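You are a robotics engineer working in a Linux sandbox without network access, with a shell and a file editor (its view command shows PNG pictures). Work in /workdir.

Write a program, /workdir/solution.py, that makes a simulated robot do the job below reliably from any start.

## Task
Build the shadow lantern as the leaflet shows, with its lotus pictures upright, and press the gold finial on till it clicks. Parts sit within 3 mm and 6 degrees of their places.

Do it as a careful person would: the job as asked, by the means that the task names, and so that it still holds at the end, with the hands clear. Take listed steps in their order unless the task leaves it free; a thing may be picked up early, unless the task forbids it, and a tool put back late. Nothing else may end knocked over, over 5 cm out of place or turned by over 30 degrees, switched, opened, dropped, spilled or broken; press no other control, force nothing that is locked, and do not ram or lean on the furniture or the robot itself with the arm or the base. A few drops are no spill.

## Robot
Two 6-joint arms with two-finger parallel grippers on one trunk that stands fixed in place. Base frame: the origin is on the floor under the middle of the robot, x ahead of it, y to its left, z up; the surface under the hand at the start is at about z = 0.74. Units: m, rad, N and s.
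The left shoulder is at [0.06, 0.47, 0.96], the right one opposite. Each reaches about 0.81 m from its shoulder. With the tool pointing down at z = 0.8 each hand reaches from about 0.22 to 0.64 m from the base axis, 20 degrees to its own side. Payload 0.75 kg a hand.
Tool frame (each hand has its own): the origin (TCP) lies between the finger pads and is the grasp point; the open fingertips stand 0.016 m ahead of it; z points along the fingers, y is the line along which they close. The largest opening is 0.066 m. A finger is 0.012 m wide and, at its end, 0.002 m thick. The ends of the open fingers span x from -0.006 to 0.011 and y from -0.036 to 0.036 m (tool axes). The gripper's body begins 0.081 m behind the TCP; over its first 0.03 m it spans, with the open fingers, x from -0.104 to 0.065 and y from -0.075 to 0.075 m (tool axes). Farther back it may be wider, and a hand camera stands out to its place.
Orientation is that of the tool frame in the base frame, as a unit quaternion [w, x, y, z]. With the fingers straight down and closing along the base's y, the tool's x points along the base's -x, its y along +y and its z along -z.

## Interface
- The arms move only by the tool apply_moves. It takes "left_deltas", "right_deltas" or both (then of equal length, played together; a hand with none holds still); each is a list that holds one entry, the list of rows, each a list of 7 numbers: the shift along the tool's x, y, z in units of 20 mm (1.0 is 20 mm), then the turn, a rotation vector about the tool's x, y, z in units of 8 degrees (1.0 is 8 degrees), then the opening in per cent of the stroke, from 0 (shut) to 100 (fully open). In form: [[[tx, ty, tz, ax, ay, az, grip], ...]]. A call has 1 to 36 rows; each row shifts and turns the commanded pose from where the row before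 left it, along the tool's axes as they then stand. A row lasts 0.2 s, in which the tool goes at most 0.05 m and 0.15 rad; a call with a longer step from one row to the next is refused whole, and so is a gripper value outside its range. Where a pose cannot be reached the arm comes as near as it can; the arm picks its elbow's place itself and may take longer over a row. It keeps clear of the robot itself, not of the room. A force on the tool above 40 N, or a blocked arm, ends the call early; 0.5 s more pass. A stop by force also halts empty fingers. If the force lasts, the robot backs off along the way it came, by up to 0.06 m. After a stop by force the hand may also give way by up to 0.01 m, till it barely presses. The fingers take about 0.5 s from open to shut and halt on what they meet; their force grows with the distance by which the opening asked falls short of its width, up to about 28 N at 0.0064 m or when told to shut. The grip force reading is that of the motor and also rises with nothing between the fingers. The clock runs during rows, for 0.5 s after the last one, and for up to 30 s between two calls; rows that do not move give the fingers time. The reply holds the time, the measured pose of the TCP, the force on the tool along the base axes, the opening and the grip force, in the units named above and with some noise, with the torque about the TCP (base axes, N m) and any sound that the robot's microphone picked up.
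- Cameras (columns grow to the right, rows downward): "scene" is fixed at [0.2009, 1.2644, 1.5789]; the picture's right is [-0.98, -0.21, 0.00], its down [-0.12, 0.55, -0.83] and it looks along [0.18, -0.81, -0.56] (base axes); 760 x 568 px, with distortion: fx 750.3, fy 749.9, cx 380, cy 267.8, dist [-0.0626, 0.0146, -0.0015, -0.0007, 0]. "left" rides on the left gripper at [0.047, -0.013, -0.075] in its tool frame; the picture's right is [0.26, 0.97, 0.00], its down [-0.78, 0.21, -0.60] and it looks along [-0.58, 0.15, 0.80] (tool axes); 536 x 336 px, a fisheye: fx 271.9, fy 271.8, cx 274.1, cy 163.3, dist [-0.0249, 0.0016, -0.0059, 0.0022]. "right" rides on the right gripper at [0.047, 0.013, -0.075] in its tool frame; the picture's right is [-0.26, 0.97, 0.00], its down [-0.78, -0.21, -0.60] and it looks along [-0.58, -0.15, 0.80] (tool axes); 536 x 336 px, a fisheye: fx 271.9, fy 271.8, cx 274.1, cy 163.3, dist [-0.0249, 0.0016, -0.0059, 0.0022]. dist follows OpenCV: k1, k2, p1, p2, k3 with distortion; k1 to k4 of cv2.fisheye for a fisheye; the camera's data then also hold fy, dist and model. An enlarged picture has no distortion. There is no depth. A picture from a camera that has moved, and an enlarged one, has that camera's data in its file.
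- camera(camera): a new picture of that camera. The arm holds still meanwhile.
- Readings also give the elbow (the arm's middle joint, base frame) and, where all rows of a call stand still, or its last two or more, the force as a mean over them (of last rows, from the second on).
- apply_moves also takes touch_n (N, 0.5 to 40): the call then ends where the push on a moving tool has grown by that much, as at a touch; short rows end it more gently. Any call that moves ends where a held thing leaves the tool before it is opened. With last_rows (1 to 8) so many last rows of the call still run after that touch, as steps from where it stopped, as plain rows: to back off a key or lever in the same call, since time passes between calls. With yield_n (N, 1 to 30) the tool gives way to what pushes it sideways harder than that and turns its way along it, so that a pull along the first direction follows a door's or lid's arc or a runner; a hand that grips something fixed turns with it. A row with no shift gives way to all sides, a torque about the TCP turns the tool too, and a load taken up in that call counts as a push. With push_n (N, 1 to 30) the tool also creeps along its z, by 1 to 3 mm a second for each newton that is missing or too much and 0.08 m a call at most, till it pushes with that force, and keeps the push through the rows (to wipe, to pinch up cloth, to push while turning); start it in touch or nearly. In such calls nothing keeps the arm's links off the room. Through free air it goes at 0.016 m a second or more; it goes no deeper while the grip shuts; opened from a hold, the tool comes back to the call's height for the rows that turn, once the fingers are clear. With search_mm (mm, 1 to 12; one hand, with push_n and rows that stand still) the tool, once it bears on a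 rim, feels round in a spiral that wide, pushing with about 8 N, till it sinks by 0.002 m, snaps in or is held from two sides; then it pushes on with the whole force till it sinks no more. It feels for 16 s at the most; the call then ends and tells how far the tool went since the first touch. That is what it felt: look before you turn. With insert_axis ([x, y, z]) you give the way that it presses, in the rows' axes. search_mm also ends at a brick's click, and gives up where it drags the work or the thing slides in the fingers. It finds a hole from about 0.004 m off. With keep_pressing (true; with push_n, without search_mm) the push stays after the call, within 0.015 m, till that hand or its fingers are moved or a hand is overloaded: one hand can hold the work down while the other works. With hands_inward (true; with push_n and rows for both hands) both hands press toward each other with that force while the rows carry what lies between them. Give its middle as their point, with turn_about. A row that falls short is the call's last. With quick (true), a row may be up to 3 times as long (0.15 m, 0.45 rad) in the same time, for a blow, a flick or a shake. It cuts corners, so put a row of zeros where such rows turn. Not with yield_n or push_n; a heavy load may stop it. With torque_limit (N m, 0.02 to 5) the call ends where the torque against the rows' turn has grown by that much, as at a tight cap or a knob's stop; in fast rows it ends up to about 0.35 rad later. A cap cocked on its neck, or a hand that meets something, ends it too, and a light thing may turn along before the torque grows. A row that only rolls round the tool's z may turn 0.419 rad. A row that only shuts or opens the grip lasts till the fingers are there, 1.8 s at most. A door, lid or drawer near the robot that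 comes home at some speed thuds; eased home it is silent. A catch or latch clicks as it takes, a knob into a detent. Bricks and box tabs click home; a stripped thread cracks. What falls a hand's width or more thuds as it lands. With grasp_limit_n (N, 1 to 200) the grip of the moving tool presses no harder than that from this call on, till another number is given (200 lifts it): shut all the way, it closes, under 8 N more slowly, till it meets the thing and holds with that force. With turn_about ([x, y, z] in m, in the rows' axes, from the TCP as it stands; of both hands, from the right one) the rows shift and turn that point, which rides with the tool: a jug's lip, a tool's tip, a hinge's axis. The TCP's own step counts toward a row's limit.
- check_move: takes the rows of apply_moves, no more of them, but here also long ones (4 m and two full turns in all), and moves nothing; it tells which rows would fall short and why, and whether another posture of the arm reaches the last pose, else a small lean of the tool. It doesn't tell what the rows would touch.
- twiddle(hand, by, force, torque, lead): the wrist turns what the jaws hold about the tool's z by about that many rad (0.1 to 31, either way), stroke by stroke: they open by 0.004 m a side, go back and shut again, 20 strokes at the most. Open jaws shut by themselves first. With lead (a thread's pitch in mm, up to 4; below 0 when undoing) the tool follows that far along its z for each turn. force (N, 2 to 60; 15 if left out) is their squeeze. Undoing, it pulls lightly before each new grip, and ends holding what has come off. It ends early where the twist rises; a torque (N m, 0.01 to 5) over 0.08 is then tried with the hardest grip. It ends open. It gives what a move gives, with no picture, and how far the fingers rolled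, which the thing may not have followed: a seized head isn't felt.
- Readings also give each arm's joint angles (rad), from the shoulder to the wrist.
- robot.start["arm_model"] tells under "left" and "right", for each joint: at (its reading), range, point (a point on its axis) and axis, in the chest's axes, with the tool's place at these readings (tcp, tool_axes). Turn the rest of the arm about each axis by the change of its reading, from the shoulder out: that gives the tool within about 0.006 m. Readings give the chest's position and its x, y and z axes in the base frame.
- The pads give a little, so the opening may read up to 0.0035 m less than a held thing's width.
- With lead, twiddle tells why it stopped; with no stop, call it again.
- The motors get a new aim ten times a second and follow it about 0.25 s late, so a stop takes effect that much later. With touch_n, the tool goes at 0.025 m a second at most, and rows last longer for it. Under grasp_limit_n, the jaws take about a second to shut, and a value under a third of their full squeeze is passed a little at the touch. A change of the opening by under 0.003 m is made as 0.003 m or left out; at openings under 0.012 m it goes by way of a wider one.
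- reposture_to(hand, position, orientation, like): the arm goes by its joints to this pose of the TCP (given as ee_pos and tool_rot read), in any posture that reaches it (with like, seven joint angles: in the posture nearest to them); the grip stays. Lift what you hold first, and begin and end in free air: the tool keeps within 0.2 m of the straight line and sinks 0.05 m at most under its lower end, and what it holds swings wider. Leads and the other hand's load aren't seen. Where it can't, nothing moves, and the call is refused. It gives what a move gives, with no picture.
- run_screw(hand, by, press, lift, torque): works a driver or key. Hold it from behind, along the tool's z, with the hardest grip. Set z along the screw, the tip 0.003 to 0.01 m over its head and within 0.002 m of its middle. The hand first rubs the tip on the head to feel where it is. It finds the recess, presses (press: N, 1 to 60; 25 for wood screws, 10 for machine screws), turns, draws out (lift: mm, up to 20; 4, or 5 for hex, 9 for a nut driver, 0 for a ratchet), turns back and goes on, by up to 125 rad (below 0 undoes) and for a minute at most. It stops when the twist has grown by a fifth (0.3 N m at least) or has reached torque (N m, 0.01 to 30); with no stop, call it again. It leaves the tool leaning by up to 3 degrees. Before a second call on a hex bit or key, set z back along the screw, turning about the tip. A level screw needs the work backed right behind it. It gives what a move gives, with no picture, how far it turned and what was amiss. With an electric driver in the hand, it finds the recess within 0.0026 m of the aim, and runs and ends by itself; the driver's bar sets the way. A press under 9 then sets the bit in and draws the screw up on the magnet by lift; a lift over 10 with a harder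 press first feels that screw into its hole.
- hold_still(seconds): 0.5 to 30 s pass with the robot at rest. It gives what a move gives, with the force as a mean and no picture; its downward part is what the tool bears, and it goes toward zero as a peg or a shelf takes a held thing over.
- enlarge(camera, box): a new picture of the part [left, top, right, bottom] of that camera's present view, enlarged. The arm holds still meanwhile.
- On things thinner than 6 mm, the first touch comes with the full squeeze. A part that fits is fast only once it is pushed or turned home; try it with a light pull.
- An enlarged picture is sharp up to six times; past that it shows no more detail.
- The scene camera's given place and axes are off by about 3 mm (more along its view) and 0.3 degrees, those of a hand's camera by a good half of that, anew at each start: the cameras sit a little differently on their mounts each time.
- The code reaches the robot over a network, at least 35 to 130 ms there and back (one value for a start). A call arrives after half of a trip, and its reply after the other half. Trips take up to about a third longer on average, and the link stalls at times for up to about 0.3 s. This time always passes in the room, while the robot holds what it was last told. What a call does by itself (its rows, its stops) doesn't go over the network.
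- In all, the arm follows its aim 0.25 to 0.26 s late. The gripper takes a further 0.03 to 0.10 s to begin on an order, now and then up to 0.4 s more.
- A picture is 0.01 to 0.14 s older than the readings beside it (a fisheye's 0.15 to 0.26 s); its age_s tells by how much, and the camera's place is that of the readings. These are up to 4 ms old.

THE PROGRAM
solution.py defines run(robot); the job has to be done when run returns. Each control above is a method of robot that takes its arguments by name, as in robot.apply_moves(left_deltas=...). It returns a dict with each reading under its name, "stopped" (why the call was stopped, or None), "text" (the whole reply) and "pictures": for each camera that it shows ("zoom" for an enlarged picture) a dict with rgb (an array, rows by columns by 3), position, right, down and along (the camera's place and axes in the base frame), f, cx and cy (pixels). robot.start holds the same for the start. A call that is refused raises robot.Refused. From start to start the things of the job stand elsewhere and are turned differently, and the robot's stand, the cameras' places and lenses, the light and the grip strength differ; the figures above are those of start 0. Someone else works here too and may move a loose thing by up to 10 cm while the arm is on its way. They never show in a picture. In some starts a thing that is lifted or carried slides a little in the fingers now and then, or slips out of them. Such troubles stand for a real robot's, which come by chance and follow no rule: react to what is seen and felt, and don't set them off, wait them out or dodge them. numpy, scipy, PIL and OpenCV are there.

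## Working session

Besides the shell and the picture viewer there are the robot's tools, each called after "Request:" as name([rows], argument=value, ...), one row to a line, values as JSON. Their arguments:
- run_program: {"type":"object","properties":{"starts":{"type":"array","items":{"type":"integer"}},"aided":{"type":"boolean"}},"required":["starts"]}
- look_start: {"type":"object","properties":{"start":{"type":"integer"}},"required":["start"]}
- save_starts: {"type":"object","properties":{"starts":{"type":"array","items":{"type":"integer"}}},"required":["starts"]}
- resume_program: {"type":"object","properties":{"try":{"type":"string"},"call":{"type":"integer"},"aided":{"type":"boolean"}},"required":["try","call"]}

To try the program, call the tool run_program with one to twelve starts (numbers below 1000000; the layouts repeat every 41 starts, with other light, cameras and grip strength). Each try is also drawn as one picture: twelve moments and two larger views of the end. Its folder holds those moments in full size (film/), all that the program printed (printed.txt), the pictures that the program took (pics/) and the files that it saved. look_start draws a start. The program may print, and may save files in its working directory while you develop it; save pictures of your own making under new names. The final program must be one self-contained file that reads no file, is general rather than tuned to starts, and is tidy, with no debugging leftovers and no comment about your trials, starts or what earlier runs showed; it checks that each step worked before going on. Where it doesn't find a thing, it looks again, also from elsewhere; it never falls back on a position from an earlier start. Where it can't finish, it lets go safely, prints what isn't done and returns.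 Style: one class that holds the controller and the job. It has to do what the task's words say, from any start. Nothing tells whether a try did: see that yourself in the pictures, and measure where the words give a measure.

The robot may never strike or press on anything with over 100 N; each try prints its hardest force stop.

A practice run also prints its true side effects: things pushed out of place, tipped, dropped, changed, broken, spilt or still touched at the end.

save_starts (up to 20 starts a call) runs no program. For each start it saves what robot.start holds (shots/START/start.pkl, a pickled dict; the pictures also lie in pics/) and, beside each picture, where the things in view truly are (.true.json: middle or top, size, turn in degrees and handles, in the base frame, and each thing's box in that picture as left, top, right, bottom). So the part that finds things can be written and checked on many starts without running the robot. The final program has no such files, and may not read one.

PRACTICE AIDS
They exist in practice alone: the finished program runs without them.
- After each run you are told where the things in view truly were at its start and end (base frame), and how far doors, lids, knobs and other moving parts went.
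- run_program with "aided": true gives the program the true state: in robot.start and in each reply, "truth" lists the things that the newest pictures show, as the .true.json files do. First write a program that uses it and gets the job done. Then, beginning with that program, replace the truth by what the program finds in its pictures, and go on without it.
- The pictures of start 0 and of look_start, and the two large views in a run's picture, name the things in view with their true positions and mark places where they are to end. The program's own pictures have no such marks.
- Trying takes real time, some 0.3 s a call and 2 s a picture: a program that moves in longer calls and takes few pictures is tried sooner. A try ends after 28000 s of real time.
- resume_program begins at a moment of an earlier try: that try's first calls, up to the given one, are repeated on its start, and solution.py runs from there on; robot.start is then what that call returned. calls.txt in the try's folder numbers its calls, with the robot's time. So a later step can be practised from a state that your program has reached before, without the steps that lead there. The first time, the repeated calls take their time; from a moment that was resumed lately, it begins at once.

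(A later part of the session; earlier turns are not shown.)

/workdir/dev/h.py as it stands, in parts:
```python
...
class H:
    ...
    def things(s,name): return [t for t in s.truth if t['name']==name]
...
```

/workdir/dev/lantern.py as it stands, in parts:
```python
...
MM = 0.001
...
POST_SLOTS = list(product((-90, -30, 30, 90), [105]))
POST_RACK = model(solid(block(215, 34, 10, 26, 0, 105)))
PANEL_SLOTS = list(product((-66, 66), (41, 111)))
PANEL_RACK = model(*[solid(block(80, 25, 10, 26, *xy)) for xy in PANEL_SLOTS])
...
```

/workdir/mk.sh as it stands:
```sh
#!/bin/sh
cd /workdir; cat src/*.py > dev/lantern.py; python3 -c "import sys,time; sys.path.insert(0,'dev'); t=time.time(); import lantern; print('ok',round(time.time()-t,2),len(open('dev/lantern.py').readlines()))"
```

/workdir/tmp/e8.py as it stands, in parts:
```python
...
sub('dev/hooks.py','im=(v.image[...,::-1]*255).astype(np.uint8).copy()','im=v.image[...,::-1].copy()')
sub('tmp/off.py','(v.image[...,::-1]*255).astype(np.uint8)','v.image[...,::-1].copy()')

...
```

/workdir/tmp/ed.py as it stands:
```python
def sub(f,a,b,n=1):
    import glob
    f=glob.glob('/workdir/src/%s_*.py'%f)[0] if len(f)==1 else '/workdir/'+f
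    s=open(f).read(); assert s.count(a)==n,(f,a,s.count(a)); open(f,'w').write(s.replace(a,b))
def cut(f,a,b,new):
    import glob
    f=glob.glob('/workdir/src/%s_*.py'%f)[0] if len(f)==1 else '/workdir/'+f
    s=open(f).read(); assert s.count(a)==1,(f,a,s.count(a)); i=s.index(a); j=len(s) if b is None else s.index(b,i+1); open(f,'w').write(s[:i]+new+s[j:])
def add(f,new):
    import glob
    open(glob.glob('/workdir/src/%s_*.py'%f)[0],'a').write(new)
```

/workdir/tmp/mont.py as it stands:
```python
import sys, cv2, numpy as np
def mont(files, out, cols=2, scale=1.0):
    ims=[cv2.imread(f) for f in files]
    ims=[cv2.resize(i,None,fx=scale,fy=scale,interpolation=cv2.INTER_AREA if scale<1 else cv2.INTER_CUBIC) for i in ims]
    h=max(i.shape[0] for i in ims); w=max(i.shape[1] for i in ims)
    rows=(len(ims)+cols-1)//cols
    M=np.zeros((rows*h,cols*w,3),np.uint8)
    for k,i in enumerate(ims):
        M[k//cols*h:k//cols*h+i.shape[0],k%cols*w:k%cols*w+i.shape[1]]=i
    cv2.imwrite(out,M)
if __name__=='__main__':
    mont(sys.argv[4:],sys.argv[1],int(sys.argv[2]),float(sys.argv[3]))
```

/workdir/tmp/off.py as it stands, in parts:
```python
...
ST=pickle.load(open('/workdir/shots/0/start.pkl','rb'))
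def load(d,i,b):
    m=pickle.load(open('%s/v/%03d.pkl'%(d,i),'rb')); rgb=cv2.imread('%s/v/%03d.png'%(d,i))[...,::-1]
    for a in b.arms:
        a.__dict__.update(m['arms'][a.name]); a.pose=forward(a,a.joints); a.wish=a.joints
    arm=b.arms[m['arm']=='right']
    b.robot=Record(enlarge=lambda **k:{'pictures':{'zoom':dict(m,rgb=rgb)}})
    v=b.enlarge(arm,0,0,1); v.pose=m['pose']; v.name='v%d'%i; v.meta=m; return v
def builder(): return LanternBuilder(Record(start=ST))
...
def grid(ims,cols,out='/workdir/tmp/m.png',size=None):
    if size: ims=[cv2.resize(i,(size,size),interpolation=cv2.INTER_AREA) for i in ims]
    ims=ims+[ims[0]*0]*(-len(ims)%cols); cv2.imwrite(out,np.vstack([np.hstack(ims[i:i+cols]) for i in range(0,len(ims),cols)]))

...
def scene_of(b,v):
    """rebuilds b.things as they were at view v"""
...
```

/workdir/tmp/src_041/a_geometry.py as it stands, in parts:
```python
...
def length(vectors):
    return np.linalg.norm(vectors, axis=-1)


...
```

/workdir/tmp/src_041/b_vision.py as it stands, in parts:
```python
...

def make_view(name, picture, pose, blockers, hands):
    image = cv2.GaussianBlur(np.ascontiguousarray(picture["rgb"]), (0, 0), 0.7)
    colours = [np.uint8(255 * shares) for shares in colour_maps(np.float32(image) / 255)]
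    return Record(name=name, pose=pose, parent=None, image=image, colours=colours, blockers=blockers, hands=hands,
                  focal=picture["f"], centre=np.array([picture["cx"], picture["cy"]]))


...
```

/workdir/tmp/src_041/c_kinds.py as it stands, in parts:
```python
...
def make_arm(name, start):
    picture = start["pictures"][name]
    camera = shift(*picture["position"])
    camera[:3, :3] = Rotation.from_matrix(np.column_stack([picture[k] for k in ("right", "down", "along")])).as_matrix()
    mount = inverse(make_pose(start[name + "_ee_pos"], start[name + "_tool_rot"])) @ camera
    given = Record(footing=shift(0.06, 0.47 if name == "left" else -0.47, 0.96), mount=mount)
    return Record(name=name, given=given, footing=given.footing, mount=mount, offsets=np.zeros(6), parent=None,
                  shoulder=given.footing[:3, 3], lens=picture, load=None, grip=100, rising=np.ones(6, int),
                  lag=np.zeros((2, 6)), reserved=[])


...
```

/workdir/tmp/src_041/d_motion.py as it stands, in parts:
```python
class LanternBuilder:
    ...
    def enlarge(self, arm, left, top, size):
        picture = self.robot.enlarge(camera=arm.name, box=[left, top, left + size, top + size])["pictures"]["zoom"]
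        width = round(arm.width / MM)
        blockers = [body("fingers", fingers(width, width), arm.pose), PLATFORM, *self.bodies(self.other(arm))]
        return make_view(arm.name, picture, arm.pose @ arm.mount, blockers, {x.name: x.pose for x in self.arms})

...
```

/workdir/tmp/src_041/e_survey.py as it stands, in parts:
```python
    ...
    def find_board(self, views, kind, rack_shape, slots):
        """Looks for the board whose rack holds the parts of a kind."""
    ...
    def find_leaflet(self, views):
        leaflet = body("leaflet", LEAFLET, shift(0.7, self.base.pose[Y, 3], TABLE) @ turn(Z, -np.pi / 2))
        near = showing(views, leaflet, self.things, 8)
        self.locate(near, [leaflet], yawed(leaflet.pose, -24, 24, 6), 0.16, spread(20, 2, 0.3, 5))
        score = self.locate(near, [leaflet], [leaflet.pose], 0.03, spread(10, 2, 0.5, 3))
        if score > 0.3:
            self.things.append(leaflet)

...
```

```bash
cd /workdir && grep -E "adjust|calibrate|locate \[v[0-9]*\]|gather" runs/043_start414/log.txt | tail -14 | cut -c1-330; cd tmp; python3 mont.py m.png 5 0.55 ../runs/043_start414/v/0{19,21,22,23,25,28,29,30,31,32,33,34,35,36,37}.png
```

```text
   66 #30    adjust dict -> True base [465.   11.3 740. ] yaw -97.1 [ 12.3   1.1   6.4 -50.6 -16.2 -32.1] [-1.6  0.4 -2.5  0.6 -0.6 -0.2] [ 0.1  0.3 -0.1 -1.4 -4.9  0. ] [  8.4  -1.9  14.6 -38.9  -9.8  -1.5] [ 2.   1.7 -2.4 -1.9 -1.8 -0.2] [-0.1 -0.3  2.   0.1 -1.9  0. ] cpu 0.8
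   73 #33    locate [v13] [trial] -> 0.979  
   74 #33    adjust dict -> True base [465.1  11.3 740. ] yaw -97.1 [ 12.4   1.1   6.3 -50.6 -16.2 -32.2] [-1.6  0.4 -2.5  0.6 -0.7 -0.2] [ 0.1  0.2 -0.1 -1.4 -4.9  0. ] [  7.7  -2.6  14.9 -39.1  -9.9  -3. ] [ 2.3  1.5 -2.2 -1.8 -2.6 -0.2] [-0.1 -0.2  2.1  0.7 -0.4  0. ] cpu 0.9
   78 #35    locate [v14] [trial] -> 0.739  
   80 #35    adjust dict -> True base [464.9  11.2 740. ] yaw -97.1 [ 12.1   1.1   6.4 -50.6 -16.2 -32.1] [-1.6  0.4 -2.5  0.6 -0.6 -0.2] [ 0.1  0.3 -0.1 -1.4 -4.9  0. ] [  8.2  -1.7  13.2 -39.3  -8.6  -1.6] [ 2.3  1.5 -2.7 -2.5 -2.5 -0.1] [-0.1 -0.3  1.3  0.7 -1.2  0. ] cpu 1.0
   83 #37    locate [v15] [trial] -> 0.988  
   84 #37    adjust dict -> True base [464.8  11.2 740. ] yaw -97.1 [ 11.9   1.1   6.4 -50.6 -16.2 -32.1] [-1.6  0.4 -2.5  0.6 -0.6 -0.2] [ 0.1  0.3 -0.1 -1.4 -4.9  0. ] [  8.4  -1.4  13.4 -39.3  -8.7  -1.1] [ 2.3  1.4 -2.7 -2.8 -2.3 -0.1] [-0.1 -0.3  1.3  0.7 -1.7  0. ] cpu 1.0
   88 #39    locate [v16] [trial] -> 0.626  
   89 #39    adjust dict -> True base [464.6  11.  740. ] yaw -97.1 [ 11.5   1.1   6.4 -50.6 -16.2 -32.1] [-1.6  0.4 -2.5  0.6 -0.6 -0.2] [ 0.1  0.3 -0.1 -1.4 -4.9  0. ] [  8.5  -2.1  14.3 -39.5  -8.5  -0.5] [ 2.5  1.6 -3.1 -2.9 -2.6 -0.1] [-0.1 -0.3  0.6  1.1 -1.8  0. ] cpu 1.1
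   89 #39   gather_sightings right dict -> True  cpu 10.9
   96 #42    locate [v17] [trial] -> 0.917  
   97 #42    adjust dict -> True base [464.6  11.1 740. ] yaw -97.1 [ 11.7  -0.2   7.  -50.5 -16.1 -31.9] [-1.6  0.4 -2.6  0.4 -0.7 -0.2] [ 0.1  0.2 -0.3 -1.  -4.7  0. ] [  8.5  -2.1  14.3 -39.5  -8.5  -0.5] [ 2.5  1.6 -3.1 -2.9 -2.6 -0.1] [-0.1 -0.2  0.6  1.1 -1.8  0. ] cpu 1.2
   97 #42   gather_sightings left dict -> True  cpu 1.4
   97 #42  calibrate -> None TRUE [([0.465, 0.015, 0.799], -97.0)] cpu 18.6
```

View /workdir/tmp/m.png

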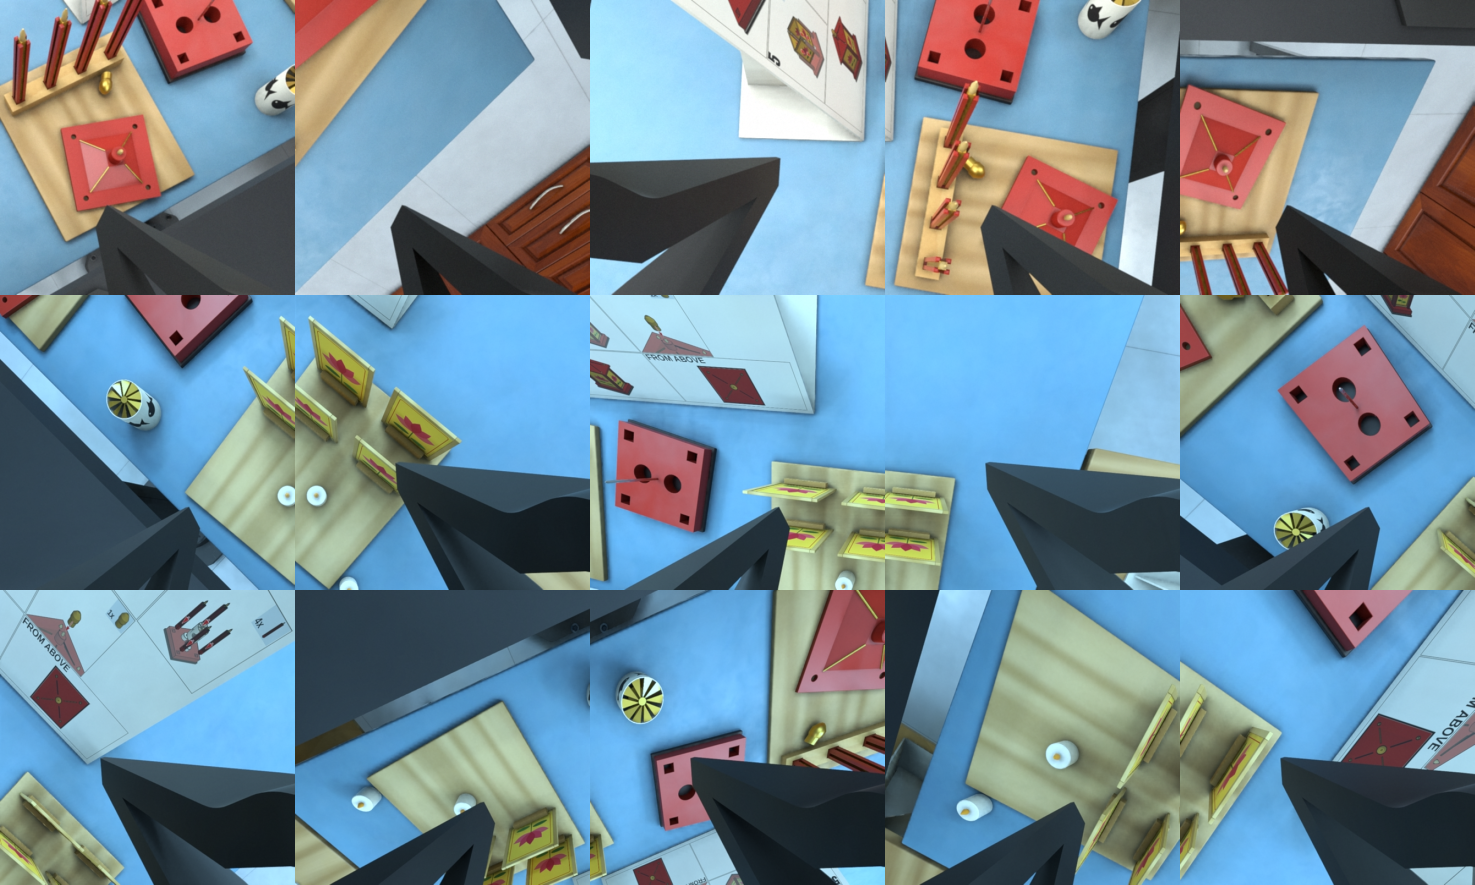

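```bash
cd /workdir/tmp && cat > wb1.py <<'EOF'
from off import *
import json,os
rows=[]
def finger_px(width=66):
    pts=np.array([(x,s*(33+y),z) for s in(-1,1) for x,y,z in [(11,1,14),(13,3,5),(15,5,0),(19,6,-10),(23,7,-20),(27,8,-30)]])*MM
    return pts
ims=[]
for d in ['042_start414','042_start410','041_start31','041_start35','042_start421','041_start39']:
    for c in('left','right'): ims.append(cv2.imread('/workdir/runs/%s/pics/000_%s.png'%(d,c)))
grid([cv2.resize(i,None,fx=.7,fy=.7) for i in ims],4)
EOF
python3 wb1.py; ls /workdir/runs | wc -l; ls /workdir/shots | wc -l
```

```text
121
29
```

View /workdir/tmp/m.png

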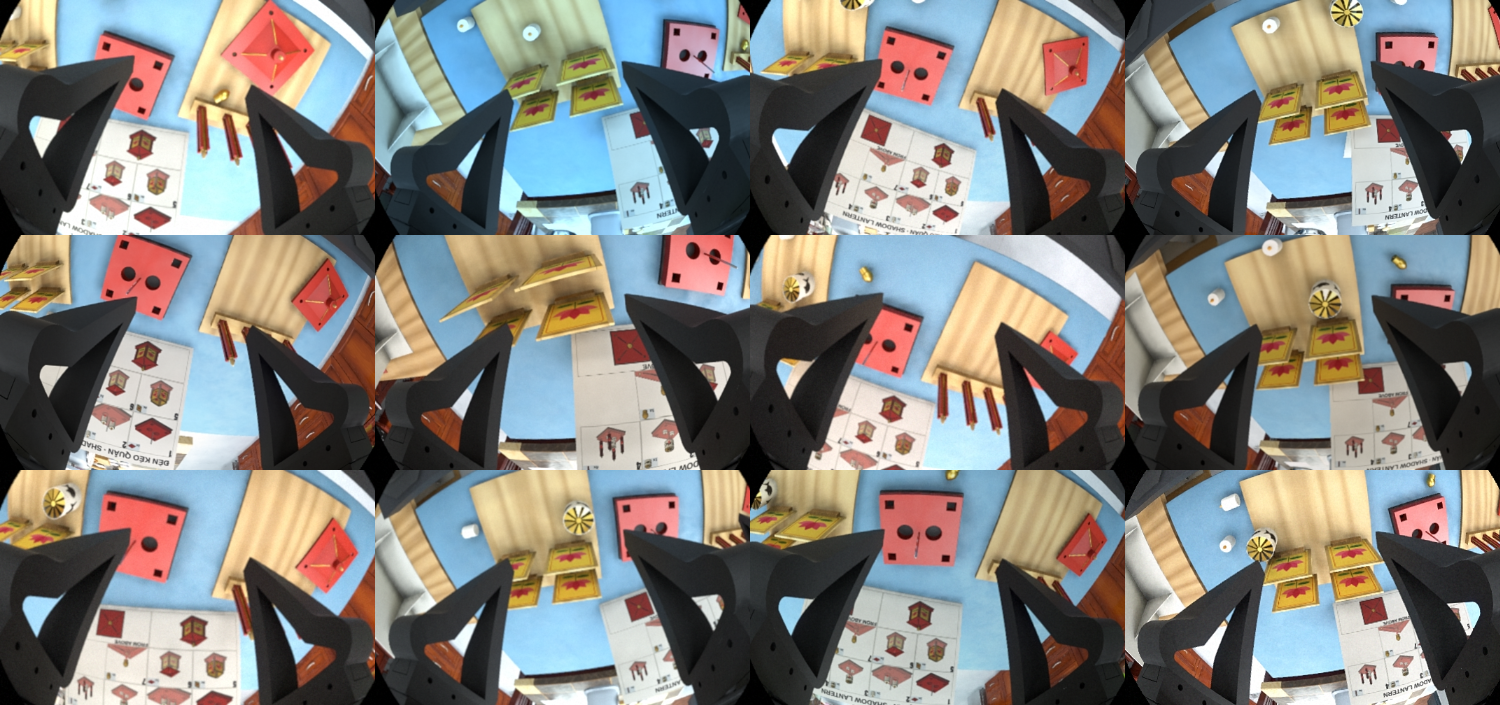

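```bash
cd /workdir/tmp && cat > wb2.py <<'EOF'
from off import *
import json,os
def cast(rgb):
    low=rgb[rgb.shape[0]//2:].reshape(-1,3).astype(float)
    f=low[(low.min(1)>12)&(low.max(1)<110)]
    return np.median(f/f.mean(1,keepdims=True),axis=0),len(f)/len(low),np.median(f.mean(1))
def woodcol(rgb):
    hsv=cv2.cvtColor(np.float32(rgb[:170])/255,cv2.COLOR_RGB2HSV); m=(hsv[...,0]>22)&(hsv[...,0]<110)&(hsv[...,1]>.12)&(hsv[...,1]<.55)&(hsv[...,2]>.35)&(hsv[...,2]<.97)
    t=(hsv[...,0]>180)&(hsv[...,0]<230)&(hsv[...,1]>.12)&(hsv[...,2]>.35)&(hsv[...,2]<.97)
    return np.median(hsv[m],0),np.median(hsv[t],0)
seen=set(); R=[]
for d in sorted(glob.glob('/workdir/runs/*_start*'))+glob.glob('/workdir/shots/*'):
    k=d.split('start')[-1].split('/')[-1]
    if k in seen or not k.isdigit(): continue
    for c in('left','right'):
        f=glob.glob(d+'/pics/000_%s.png'%c)
        if not f: continue
        seen.add(k); rgb=cv2.imread(f[0])[...,::-1]; g,share,v=cast(rgb); w0,t0=woodcol(rgb); w1,t1=woodcol(np.clip(rgb/g,0,255))
        R.append((int(k),c=='right',*g,share,v,*w0[:2],*w1[:2],*t0[:2],*t1[:2]))
R=np.array(R); np.set_printoptions(precision=2)
print(len(R)); print('mean',R.mean(0)); print('sd',R.std(0)); print('min',R.min(0)); print('max',R.max(0))
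dev=np.abs(np.log(R[:,2:5]/np.median(R[:,2:5],0))).max(1)
print(R[np.argsort(-dev)[:14]])
print(np.percentile(R[:,[7,9,8,10]],[2,10,50,90,98],axis=0))
EOF
python3 wb2.py
```

```text
110
mean [110.65   0.5    0.99   1.01   1.     0.46  34.49  39.53   0.37  37.3    0.37 203.59   0.36 205.23   0.37]
sd [161.2    0.5    0.05   0.01   0.04   0.02   3.96   5.19   0.04   1.75   0.03   1.53   0.07   1.38   0.03]
min [  0.     0.     0.75   0.96   0.8    0.42  25.67  27.87   0.19  32.24   0.26 197.78   0.13 202.82   0.13]
max [438.     1.     1.25   1.04   1.21   0.53  47.33  85.71   0.52  46.42   0.44 207.1    0.55 214.04   0.45]
[[414.     1.     0.75   1.04   1.21   0.49  39.    85.71   0.19  32.24   0.44 205.71   0.55 203.31   0.3 ]
 [ 15.     0.     1.25   0.96   0.8    0.42  28.33  27.87   0.52  46.42   0.26 197.78   0.16 207.33   0.45]
 [ 30.     1.     0.9    1.02   1.09   0.46  37.    46.05   0.31  34.61   0.43 205.05   0.46 203.6    0.34]
 [ 20.     0.     0.9    1.01   1.09   0.45  42.33  47.8    0.25  35.02   0.4  206.6    0.43 202.82   0.3 ]
 [ 18.     1.     1.08   1.01   0.91   0.44  32.    35.87   0.46  38.49   0.36 198.55   0.31 206.88   0.42]
 [ 26.     0.     1.08   1.     0.92   0.44  30.67  35.74   0.42  40.5    0.31 201.43   0.32 206.79   0.41]
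 [ 34.     0.     1.08   0.99   0.93   0.45  33.    33.12   0.43  39.3    0.34 203.61   0.3  205.49   0.39]
 [ 22.     0.     1.07   1.     0.93   0.47  31.67  34.44   0.44  38.1    0.36 203.51   0.3  207.16   0.39]
 [438.     1.     0.92   1.02   1.05   0.46  31.33  46.42   0.31  35.29   0.4  203.86   0.44 205.06   0.36]
 [ 12.     0.     1.06   1.01   0.93   0.45  33.    36.92   0.41  38.44   0.33 200.95   0.32 207.08   0.4 ]
 [ 35.     0.     1.05   0.98   0.96   0.43  35.    34.19   0.4   42.92   0.32 204.94   0.33 204.06   0.39]
 [ 29.     1.     0.93   1.01   1.05   0.47  34.67  43.45   0.33  35.55   0.41 204.58   0.43 204.76   0.36]
 [230.     1.     0.94   1.02   1.05   0.44  37.    43.64   0.34  35.85   0.41 203.37   0.42 203.69   0.36]
 [410.     1.     0.94   1.01   1.06   0.48  38.67  42.41   0.32  36.08   0.39 205.16   0.42 203.78   0.35]]
[[34.24 34.3   0.31  0.32]
 [36.37 35.34  0.33  0.34]
 [39.22 37.19  0.37  0.37]
 [41.93 39.02  0.42  0.41]
 [46.35 40.5   0.44  0.42]]
```

Request:
save_starts(starts=[500,501,502,503,504,505,506,507,508,509,510,511,512,513,514,515,516,517,518,520])

```text
shots/500: start.pkl, pics/000_scene.true.json, pics/000_right.true.json, pics/000_left.true.json
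shots/501: start.pkl, pics/000_scene.true.json, pics/000_right.true.json, pics/000_left.true.json
shots/502: start.pkl, pics/000_scene.true.json, pics/000_right.true.json, pics/000_left.true.json
shots/503: start.pkl, pics/000_scene.true.json, pics/000_right.true.json, pics/000_left.true.json
shots/504: start.pkl, pics/000_scene.true.json, pics/000_right.true.json, pics/000_left.true.json
shots/505: start.pkl, pics/000_scene.true.json, pics/000_right.true.json, pics/000_left.true.json
shots/506: start.pkl, pics/000_scene.true.json, pics/000_right.true.json, pics/000_left.true.json
start 507: the simulator could not run this start; take another
shots/508: start.pkl, pics/000_scene.true.json, pics/000_right.true.json, pics/000_left.true.json
shots/509: start.pkl, pics/000_scene.true.json, pics/000_right.true.json, pics/000_left.true.json
shots/510: start.pkl, pics/000_scene.true.json, pics/000_right.true.json, pics/000_left.true.json
shots/511: start.pkl, pics/000_scene.true.json, pics/000_right.true.json, pics/000_left.true.json
shots/512: start.pkl, pics/000_scene.true.json, pics/000_right.true.json, pics/000_left.true.json
shots/513: start.pkl, pics/000_scene.true.json, pics/000_right.true.json, pics/000_left.true.json
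shots/514: start.pkl, pics/000_scene.true.json, pics/000_right.true.json, pics/000_left.true.json
shots/515: start.pkl, pics/000_scene.true.json, pics/000_right.true.json, pics/000_left.true.json
shots/516: start.pkl, pics/000_scene.true.json, pics/000_right.true.json, pics/000_left.true.json
shots/517: start.pkl, pics/000_scene.true.json, pics/000_right.true.json, pics/000_left.true.json
shots/518: start.pkl, pics/000_scene.true.json, pics/000_right.true.json, pics/000_left.true.json
shots/520: start.pkl, pics/000_scene.true.json, pics/000_right.true.json, pics/000_left.true.json
```

```bash
ls /workdir/shots/500 /workdir/shots/500/pics; du -sh /workdir/shots /workdir/runs; df -h /workdir | tail -1
```

```text
/workdir/shots/500:
pics
start.pkl

/workdir/shots/500/pics:
000_left.json
000_left.png
000_left.true.json
000_right.json
000_right.png
000_right.true.json
000_scene.json
000_scene.png
000_scene.true.json
166M	/workdir/shots
16G	/workdir/runs
/dev/vda        252G   17G   65G  21% /
```

Request:
save_starts(starts=[521,522,523,524,525,526,527,528,529,530,531,532,533,534,535,536,537,538,539,540])

```text
shots/521: start.pkl, pics/000_scene.true.json, pics/000_right.true.json, pics/000_left.true.json
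shots/522: start.pkl, pics/000_scene.true.json, pics/000_right.true.json, pics/000_left.true.json
shots/523: start.pkl, pics/000_scene.true.json, pics/000_right.true.json, pics/000_left.true.json
shots/524: start.pkl, pics/000_scene.true.json, pics/000_right.true.json, pics/000_left.true.json
shots/525: start.pkl, pics/000_scene.true.json, pics/000_right.true.json, pics/000_left.true.json
shots/526: start.pkl, pics/000_scene.true.json, pics/000_right.true.json, pics/000_left.true.json
shots/527: start.pkl, pics/000_scene.true.json, pics/000_right.true.json, pics/000_left.true.json
shots/528: start.pkl, pics/000_scene.true.json, pics/000_right.true.json, pics/000_left.true.json
shots/529: start.pkl, pics/000_scene.true.json, pics/000_right.true.json, pics/000_left.true.json
shots/530: start.pkl, pics/000_scene.true.json, pics/000_right.true.json, pics/000_left.true.json
shots/531: start.pkl, pics/000_scene.true.json, pics/000_right.true.json, pics/000_left.true.json
shots/532: start.pkl, pics/000_scene.true.json, pics/000_right.true.json, pics/000_left.true.json
shots/533: start.pkl, pics/000_scene.true.json, pics/000_right.true.json, pics/000_left.true.json
shots/534: start.pkl, pics/000_scene.true.json, pics/000_right.true.json, pics/000_left.true.json
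shots/535: start.pkl, pics/000_scene.true.json, pics/000_right.true.json, pics/000_left.true.json
shots/536: start.pkl, pics/000_scene.true.json, pics/000_right.true.json, pics/000_left.true.json
shots/537: start.pkl, pics/000_scene.true.json, pics/000_right.true.json, pics/000_left.true.json
shots/538: start.pkl, pics/000_scene.true.json, pics/000_right.true.json, pics/000_left.true.json
shots/539: start.pkl, pics/000_scene.true.json, pics/000_right.true.json, pics/000_left.true.json
shots/540: start.pkl, pics/000_scene.true.json, pics/000_right.true.json, pics/000_left.true.json
```

Request:
save_starts(starts=[541,542,543,544,545,546,547,548,549,550,551,552,553,554,555,556,557,558,559,560])

```text
shots/541: start.pkl, pics/000_scene.true.json, pics/000_right.true.json, pics/000_left.true.json
shots/542: start.pkl, pics/000_scene.true.json, pics/000_right.true.json, pics/000_left.true.json
shots/543: start.pkl, pics/000_scene.true.json, pics/000_right.true.json, pics/000_left.true.json
shots/544: start.pkl, pics/000_scene.true.json, pics/000_right.true.json, pics/000_left.true.json
shots/545: start.pkl, pics/000_scene.true.json, pics/000_right.true.json, pics/000_left.true.json
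start 546: the simulator could not run this start; take another
shots/547: start.pkl, pics/000_scene.true.json, pics/000_right.true.json, pics/000_left.true.json
shots/548: start.pkl, pics/000_scene.true.json, pics/000_right.true.json, pics/000_left.true.json
shots/549: start.pkl, pics/000_scene.true.json, pics/000_right.true.json, pics/000_left.true.json
shots/550: start.pkl, pics/000_scene.true.json, pics/000_right.true.json, pics/000_left.true.json
shots/551: start.pkl, pics/000_scene.true.json, pics/000_right.true.json, pics/000_left.true.json
shots/552: start.pkl, pics/000_scene.true.json, pics/000_right.true.json, pics/000_left.true.json
shots/553: start.pkl, pics/000_scene.true.json, pics/000_right.true.json, pics/000_left.true.json
shots/554: start.pkl, pics/000_scene.true.json, pics/000_right.true.json, pics/000_left.true.json
shots/555: start.pkl, pics/000_scene.true.json, pics/000_right.true.json, pics/000_left.true.json
shots/556: start.pkl, pics/000_scene.true.json, pics/000_right.true.json, pics/000_left.true.json
shots/557: start.pkl, pics/000_scene.true.json, pics/000_right.true.json, pics/000_left.true.json
shots/558: start.pkl, pics/000_scene.true.json, pics/000_right.true.json, pics/000_left.true.json
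shots/559: start.pkl, pics/000_scene.true.json, pics/000_right.true.json, pics/000_left.true.json
shots/560: start.pkl, pics/000_scene.true.json, pics/000_right.true.json, pics/000_left.true.json
```

Request:
save_starts(starts=[561,562,563,564,565,566,567,568,569,570,571,572,573,574,575,576,577,578,579,580])

```text
shots/561: start.pkl, pics/000_scene.true.json, pics/000_right.true.json, pics/000_left.true.json
shots/562: start.pkl, pics/000_scene.true.json, pics/000_right.true.json, pics/000_left.true.json
shots/563: start.pkl, pics/000_scene.true.json, pics/000_right.true.json, pics/000_left.true.json
shots/564: start.pkl, pics/000_scene.true.json, pics/000_right.true.json, pics/000_left.true.json
shots/565: start.pkl, pics/000_scene.true.json, pics/000_right.true.json, pics/000_left.true.json
shots/566: start.pkl, pics/000_scene.true.json, pics/000_right.true.json, pics/000_left.true.json
shots/567: start.pkl, pics/000_scene.true.json, pics/000_right.true.json, pics/000_left.true.json
shots/568: start.pkl, pics/000_scene.true.json, pics/000_right.true.json, pics/000_left.true.json
shots/569: start.pkl, pics/000_scene.true.json, pics/000_right.true.json, pics/000_left.true.json
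shots/570: start.pkl, pics/000_scene.true.json, pics/000_right.true.json, pics/000_left.true.json
shots/571: start.pkl, pics/000_scene.true.json, pics/000_right.true.json, pics/000_left.true.json
start 572: the simulator could not run this start; take another
shots/573: start.pkl, pics/000_scene.true.json, pics/000_right.true.json, pics/000_left.true.json
shots/574: start.pkl, pics/000_scene.true.json, pics/000_right.true.json, pics/000_left.true.json
shots/575: start.pkl, pics/000_scene.true.json, pics/000_right.true.json, pics/000_left.true.json
shots/576: start.pkl, pics/000_scene.true.json, pics/000_right.true.json, pics/000_left.true.json
shots/577: start.pkl, pics/000_scene.true.json, pics/000_right.true.json, pics/000_left.true.json
shots/578: start.pkl, pics/000_scene.true.json, pics/000_right.true.json, pics/000_left.true.json
shots/579: start.pkl, pics/000_scene.true.json, pics/000_right.true.json, pics/000_left.true.json
shots/580: start.pkl, pics/000_scene.true.json, pics/000_right.true.json, pics/000_left.true.json
```

Request:
save_starts(starts=[581,582,583,584,585,586,587,588,589,590,591,592,593,594,595,596,597,598,599,601])

```text
shots/581: start.pkl, pics/000_scene.true.json, pics/000_right.true.json, pics/000_left.true.json
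shots/582: start.pkl, pics/000_scene.true.json, pics/000_right.true.json, pics/000_left.true.json
shots/583: start.pkl, pics/000_scene.true.json, pics/000_right.true.json, pics/000_left.true.json
shots/584: start.pkl, pics/000_scene.true.json, pics/000_right.true.json, pics/000_left.true.json
shots/585: start.pkl, pics/000_scene.true.json, pics/000_right.true.json, pics/000_left.true.json
shots/586: start.pkl, pics/000_scene.true.json, pics/000_right.true.json, pics/000_left.true.json
shots/587: start.pkl, pics/000_scene.true.json, pics/000_right.true.json, pics/000_left.true.json
shots/588: start.pkl, pics/000_scene.true.json, pics/000_right.true.json, pics/000_left.true.json
start 589: the simulator could not run this start; take another
start 590: the simulator could not run this start; take another
shots/591: start.pkl, pics/000_scene.true.json, pics/000_right.true.json, pics/000_left.true.json
shots/592: start.pkl, pics/000_scene.true.json, pics/000_right.true.json, pics/000_left.true.json
shots/593: start.pkl, pics/000_scene.true.json, pics/000_right.true.json, pics/000_left.true.json
shots/594: start.pkl, pics/000_scene.true.json, pics/000_right.true.json, pics/000_left.true.json
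shots/595: start.pkl, pics/000_scene.true.json, pics/000_right.true.json, pics/000_left.true.json
shots/596: start.pkl, pics/000_scene.true.json, pics/000_right.true.json, pics/000_left.true.json
shots/597: start.pkl, pics/000_scene.true.json, pics/000_right.true.json, pics/000_left.true.json
shots/598: start.pkl, pics/000_scene.true.json, pics/000_right.true.json, pics/000_left.true.json
shots/599: start.pkl, pics/000_scene.true.json, pics/000_right.true.json, pics/000_left.true.json
shots/601: start.pkl, pics/000_scene.true.json, pics/000_right.true.json, pics/000_left.true.json
```

```bash
cd /workdir/tmp && cat > wb3.py <<'EOF'
from off import *
def stats(rgb):
    low=rgb[rgb.shape[0]//2:].reshape(-1,3).astype(float)
    f=low[(low.min(1)>12)&(low.max(1)<110)]; g=np.median(f/f.mean(1,keepdims=True),axis=0)
    grey=rgb.astype(np.float32).mean(2); 
    hp=grey-cv2.GaussianBlur(grey,(0,0),1.5); dark=cv2.erode(np.uint8((grey<70)&(grey>10)),np.ones((9,9)))>0; dark[:168]=0
    noise=1.48*np.median(np.abs(hp[dark]))
    g1=length(np.stack(np.gradient(cv2.GaussianBlur(grey,(0,0),.3)),-1)); g2=length(np.stack(np.gradient(cv2.GaussianBlur(grey,(0,0),2)),-1))
    sharp=np.percentile(g1,99)/np.percentile(g2,99)
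    hsv=cv2.cvtColor(np.float32(rgb[:170])/255,cv2.COLOR_RGB2HSV); m=(hsv[...,0]>22)&(hsv[...,0]<110)&(hsv[...,1]>.1)&(hsv[...,1]<.62)&(hsv[...,2]>.25)
    t=(hsv[...,0]>170)&(hsv[...,0]<240)&(hsv[...,1]>.08)&(hsv[...,2]>.25)
    return g,np.median(f.mean(1)),noise,sharp,np.median(grey[:170]),(rgb[:170].max(2)>250).mean(),np.median(rgb[:170][m],0),np.median(rgb[:170][t],0)
seen=set(); R=[];W=[]
for d in sorted(glob.glob('/workdir/runs/*_start*'))+glob.glob('/workdir/shots/*'):
    k=d.split('start')[-1].split('/')[-1]
    if k in seen or not k.isdigit(): continue
    for c in('left','right'):
        f=glob.glob(d+'/pics/000_%s.png'%c)
        if not f: continue
        seen.add(k); g,v,n,s,b,clip,w,t=stats(cv2.imread(f[0])[...,::-1]); R.append((int(k),c=='right',np.log(g[0]/g[2])/2,np.log(g[1]),v,n,s,b,clip)); W.append((g,w,t))
R=np.array(R);W=np.array(W); np.set_printoptions(precision=2); names='k right warm green finger noise sharp bright clip'.split()
print(len(R))
for j in range(2,9):
    o=np.argsort(R[:,j]); fm=lambda i:'%d%s:%.2f'%(R[i,0],'LR'[int(R[i,1])],R[i,j]); print(names[j],np.percentile(R[:,j],[10,50,90]),'low',*map(fm,o[:5]),'| high',*map(fm,o[::-1][:5]))
x=R[:,2]
for n,i in(('wood',1),('table',2)):
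    y=np.log(W[:,i,0]/W[:,i,2])/2; A=np.polyfit(x,y,1); print(n,A,(y-np.polyval(A,x)).std(),y.std())
EOF
python3 wb3.py
```

```text
300
warm [-0.04  0.    0.04] low 414R:-0.24 20L:-0.10 543R:-0.10 30R:-0.10 596R:-0.09 | high 15L:0.22 561L:0.09 18R:0.09 586L:0.08 26L:0.08
green [0.   0.01 0.02] low 15L:-0.04 35L:-0.02 591L:-0.02 34L:-0.01 584R:-0.01 | high 414R:0.04 32R:0.03 530R:0.03 505R:0.02 585R:0.02
finger [30.   34.67 39.33] low 28L:25.67 38L:27.33 9R:27.67 26R:28.00 2L:28.33 | high 539R:50.67 531R:48.33 563L:47.67 416R:47.33 591R:44.67
noise [0.73 1.18 1.98] low 20R:0.62 568L:0.63 230R:0.63 530R:0.64 438L:0.64 | high 554L:2.28 597L:2.26 535L:2.26 577R:2.25 7R:2.22
sharp [1.88 2.21 2.61] low 511R:1.70 542R:1.74 568R:1.74 553L:1.75 571R:1.75 | high 576L:2.87 522L:2.86 416L:2.84 595L:2.83 10R:2.80
bright [133.27 150.83 169.1 ] low 547R:111.00 597L:118.67 38L:119.67 2L:121.00 10L:122.67 | high 539R:193.67 416R:192.67 563L:191.00 520L:189.00 35L:185.00
clip [0.   0.   0.08] low 28L:0.00 6R:0.00 11L:0.00 9R:0.00 21R:0.00 | high 563L:0.56 539R:0.44 414L:0.42 416R:0.40 520L:0.26
wood [0.57 0.24] 0.01676660608690479 0.027271742200799396
table [ 0.5  -0.22] 0.0420894038873653 0.04612399649578374
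```

```bash
cd /workdir/tmp && cat > e23.py <<'EOF'
from ed import *
sub('b','''def make_view(name, picture, pose, blockers, hands):
    image = cv2.GaussianBlur(np.ascontiguousarray(picture["rgb"]), (0, 0), 0.7)
''','''def white_balance(image):
    """Gains that take the colour cast out of a hand camera's pictures. It is read from the grey fingers, which fill
    much of the lower half and, being dark, show it more strongly than other things."""
    pixels = image[len(image) // 2:].reshape(-1, 3).astype(float)
    dark = pixels[(pixels.min(1) > 12) & (pixels.max(1) < 110)]
    return np.median(dark / dark.mean(1, keepdims=True), axis=0) ** -0.65


def make_view(name, picture, gains, pose, blockers, hands):
    image = cv2.GaussianBlur(np.uint8(np.minimum(picture["rgb"] * gains + 0.5, 255), order="C"), (0, 0), 0.7)
'''.replace('np.uint8(np.minimum(picture["rgb"] * gains + 0.5, 255), order="C")','np.minimum(picture["rgb"] * gains + 0.5, 255).astype(np.uint8, "C")'))
sub('c','''                  shoulder=given.footing[:3, 3], lens=picture, load=None, grip=100, rising=np.ones(6, int),
                  lag=np.zeros((2, 6)), reserved=[])''','''                  shoulder=given.footing[:3, 3], lens=picture, gains=white_balance(picture["rgb"]), load=None,
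                  grip=100, rising=np.ones(6, int), lag=np.zeros((2, 6)), reserved=[])''')
sub('d','''        return make_view(arm.name, picture, arm.pose @ arm.mount, blockers, {x.name: x.pose for x in self.arms})''','''        hands = {hand.name: hand.pose for hand in self.arms}
        return make_view(arm.name, picture, arm.gains, arm.pose @ arm.mount, blockers, hands)''')
sub('tmp/off.py',"    arm=b.arms[m['arm']=='right']\n","    arm=b.arms[m['arm']=='right']; arm.gains=white_balance(cv2.imread('%s/pics/000_%s.png'%(d,arm.name))[...,::-1])**WB[0]\n")
sub('tmp/off.py',"def load(","WB=[1]\ndef load(")
EOF
python3 e23.py && ../mk.sh && cat > wb4.py <<'EOF'
from off import *
import off
def one(a):
    d,e=a; off.WB[0]=e; d='/workdir/runs/'+d; b=builder(); vs=[load(d,i,b) for i in range(18,38)]; scene_of(b,vs[-1]); out=[]
    o=b.locate
    def loc(*a,**k): r=o(*a,**k); out.append('%.2f'%r); return r
    b.locate=loc; b.find_leaflet(vs); out.append('|'); b.find_board(vs,'post',POST_RACK,POST_SLOTS); out.append('|'); b.find_board(vs,'panel',PANEL_RACK,PANEL_SLOTS)
    if e==1: grid([v.image[...,::-1] for v in vs],5,'/workdir/tmp/m_%s.png'%d[-3:],300)
    return a,' '.join(out),[t.name for t in b.things if 'board' in t.name or 'leaf' in t.name]
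from multiprocessing import Pool
for r in Pool(2).imap(one,[(d,e) for d in sys.argv[1:] for e in(0,.7,1,1.3)]): print(*r,flush=True)
EOF
ls -d ../runs/*start15 ../runs/*start20; OMP_NUM_THREADS=1 python3 wb4.py 043_start414 037_start15 041_start30 040_start20
```

```text
ok 0.42 1804
../runs/022_start15
../runs/033_start15
../runs/037_start20
../runs/040_start20
('043_start414', 0) 0.19 0.17 | 0.83 0.00 | 0.13 ['post board']
('043_start414', 0.7) 0.89 0.90 | 0.31 0.84 0.00 | 0.71 0.00 ['leaflet', 'post board', 'panel board']
('043_start414', 1) 0.89 0.89 | 0.31 0.84 0.00 | 0.71 0.00 ['leaflet', 'post board', 'panel board']
('043_start414', 1.3) 0.89 0.89 | 0.32 0.85 0.00 | 0.72 0.01 ['leaflet', 'post board', 'panel board']multiprocessing.pool.RemoteTraceback: 
"""
Traceback (most recent call last):
  File "/workdir/tmp/wb4.py", line 4, in one
    d,e=a; off.WB[0]=e; d='/workdir/runs/'+d; b=builder(); vs=[load(d,i,b) for i in range(18,38)]; scene_of(b,vs[-1]); out=[]
                                                               ~~~~^^^^^^^
  File "/workdir/tmp/off.py", line 8, in load
    m=pickle.load(open('%s/v/%03d.pkl'%(d,i),'rb')); rgb=cv2.imread('%s/v/%03d.png'%(d,i))[...,::-1]
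                  ~~~~^^^^^^^^^^^^^^^^^^^^^^^^^^^^
FileNotFoundError: [Errno 2] No such file or directory: '/workdir/runs/037_start15/v/018.pkl'
"""

The above exception was the direct cause of the following exception:

Traceback (most recent call last):
  File "/workdir/tmp/wb4.py", line 11, in <module>
    for r in Pool(2).imap(one,[(d,e) for d in sys.argv[1:] for e in(0,.7,1,1.3)]): print(*r,flush=True)
             ~~~~~~~~~~~~^^^^^^^^^^^^^^^^^^^^^^^^^^^^^^^^^^^^^^^^^^^^^^^^^^^^^^^^
FileNotFoundError: [Errno 2] No such file or directory: '/workdir/runs/037_start15/v/018.pkl'
```

View /workdir/tmp/m_414.png

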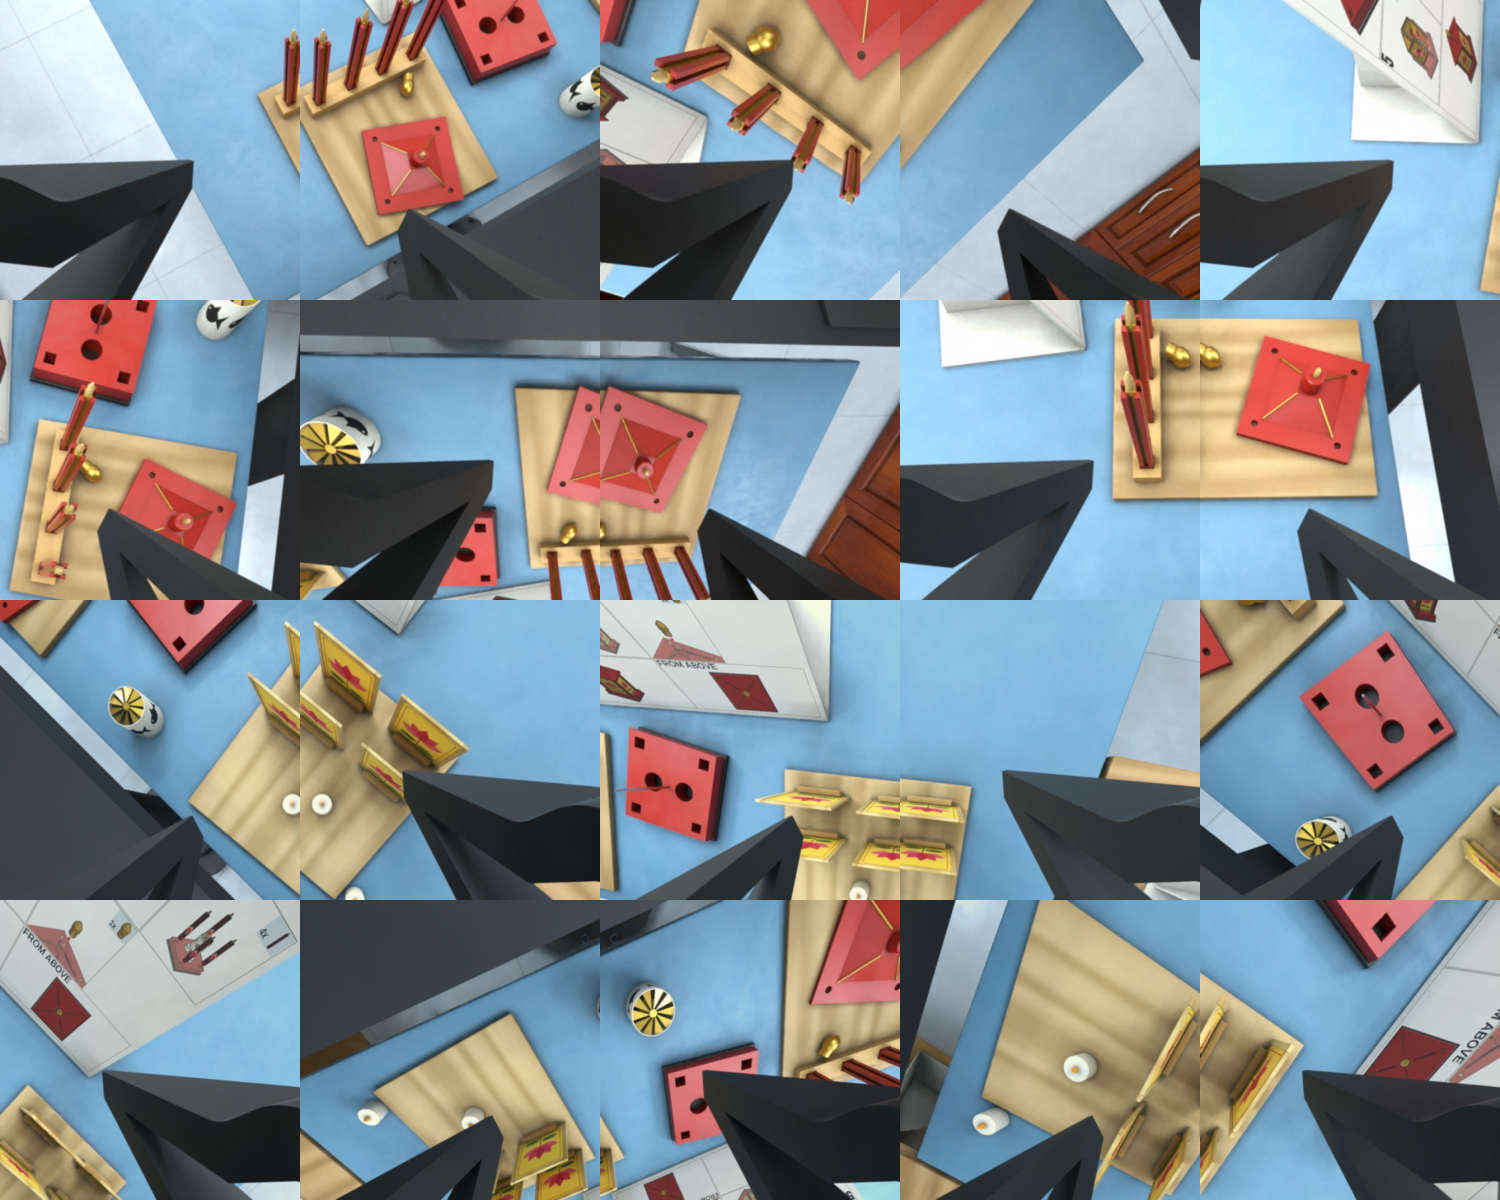

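```bash
cd /workdir/tmp && OMP_NUM_THREADS=1 python3 wb4.py 033_start15 041_start30 040_start20; python3 mont.py m.png 4 0.6 ../runs/042_start410/pics/{659,675,677,679,681,683,685,687}_zoom.png
```

```text
('033_start15', 0) 0.26 0.38 | 0.39 0.82 0.01 | 0.77 0.01 ['leaflet', 'post board', 'panel board']
('033_start15', 0.7) 0.90 0.93 | 0.39 0.74 0.01 | 0.77 0.01 ['leaflet', 'post board', 'panel board']
('033_start15', 1) 0.90 0.93 | 0.39 0.74 0.00 | 0.77 0.01 ['leaflet', 'post board', 'panel board']
('033_start15', 1.3) 0.90 0.93 | 0.39 0.81 0.00 | 0.77 0.01 ['leaflet', 'post board', 'panel board']
('041_start30', 0) 0.80 0.80 | 0.27 0.83 0.02 | 0.75 0.00 ['leaflet', 'post board', 'panel board']
('041_start30', 0.7) 0.80 0.81 | 0.27 0.84 0.02 | 0.76 0.00 ['leaflet', 'post board', 'panel board']
('041_start30', 1) 0.80 0.81 | 0.27 0.82 0.02 | 0.75 0.04 ['leaflet', 'post board', 'panel board']
('041_start30', 1.3) 0.80 0.81 | 0.27 0.83 0.02 | 0.75 0.05 ['leaflet', 'post board', 'panel board']
('040_start20', 0) 0.69 0.69 | 0.28 0.74 0.02 | 0.66 0.04 ['leaflet', 'post board', 'panel board']
('040_start20', 0.7) 0.76 0.78 | 0.28 0.76 0.01 | 0.67 0.04 ['leaflet', 'post board', 'panel board']
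('040_start20', 1) 0.77 0.78 | 0.28 0.77 0.01 | 0.64 0.04 ['leaflet', 'post board', 'panel board']
('040_start20', 1.3) 0.79 0.78 | 0.29 0.78 0.01 | 0.65 0.04 ['leaflet', 'post board', 'panel board'][ WARN:0@0.006] global loadsave.cpp:275 findDecoder imread_('../runs/042_start410/pics/659_zoom.png'): can't open/read file: check file path/integrity
[ WARN:0@0.033] global loadsave.cpp:275 findDecoder imread_('../runs/042_start410/pics/681_zoom.png'): can't open/read file: check file path/integrity
[ WARN:0@0.053] global loadsave.cpp:275 findDecoder imread_('../runs/042_start410/pics/687_zoom.png'): can't open/read file: check file path/integrity
Traceback (most recent call last):
  File "/workdir/tmp/mont.py", line 12, in <module>
    mont(sys.argv[4:],sys.argv[1],int(sys.argv[2]),float(sys.argv[3]))
    ~~~~^^^^^^^^^^^^^^^^^^^^^^^^^^^^^^^^^^^^^^^^^^^^^^^^^^^^^^^^^^^^^^
  File "/workdir/tmp/mont.py", line 4, in mont
    ims=[cv2.resize(i,None,fx=scale,fy=scale,interpolation=cv2.INTER_AREA if scale<1 else cv2.INTER_CUBIC) for i in ims]
         ~~~~~~~~~~^^^^^^^^^^^^^^^^^^^^^^^^^^^^^^^^^^^^^^^^^^^^^^^^^^^^^^^^^^^^^^^^^^^^^^^^^^^^^^^^^^^^^^^
cv2.error: OpenCV(4.12.0) /io/opencv/modules/imgproc/src/resize.cpp:4208: error: (-215:Assertion failed) !ssize.empty() in function 'resize'
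```

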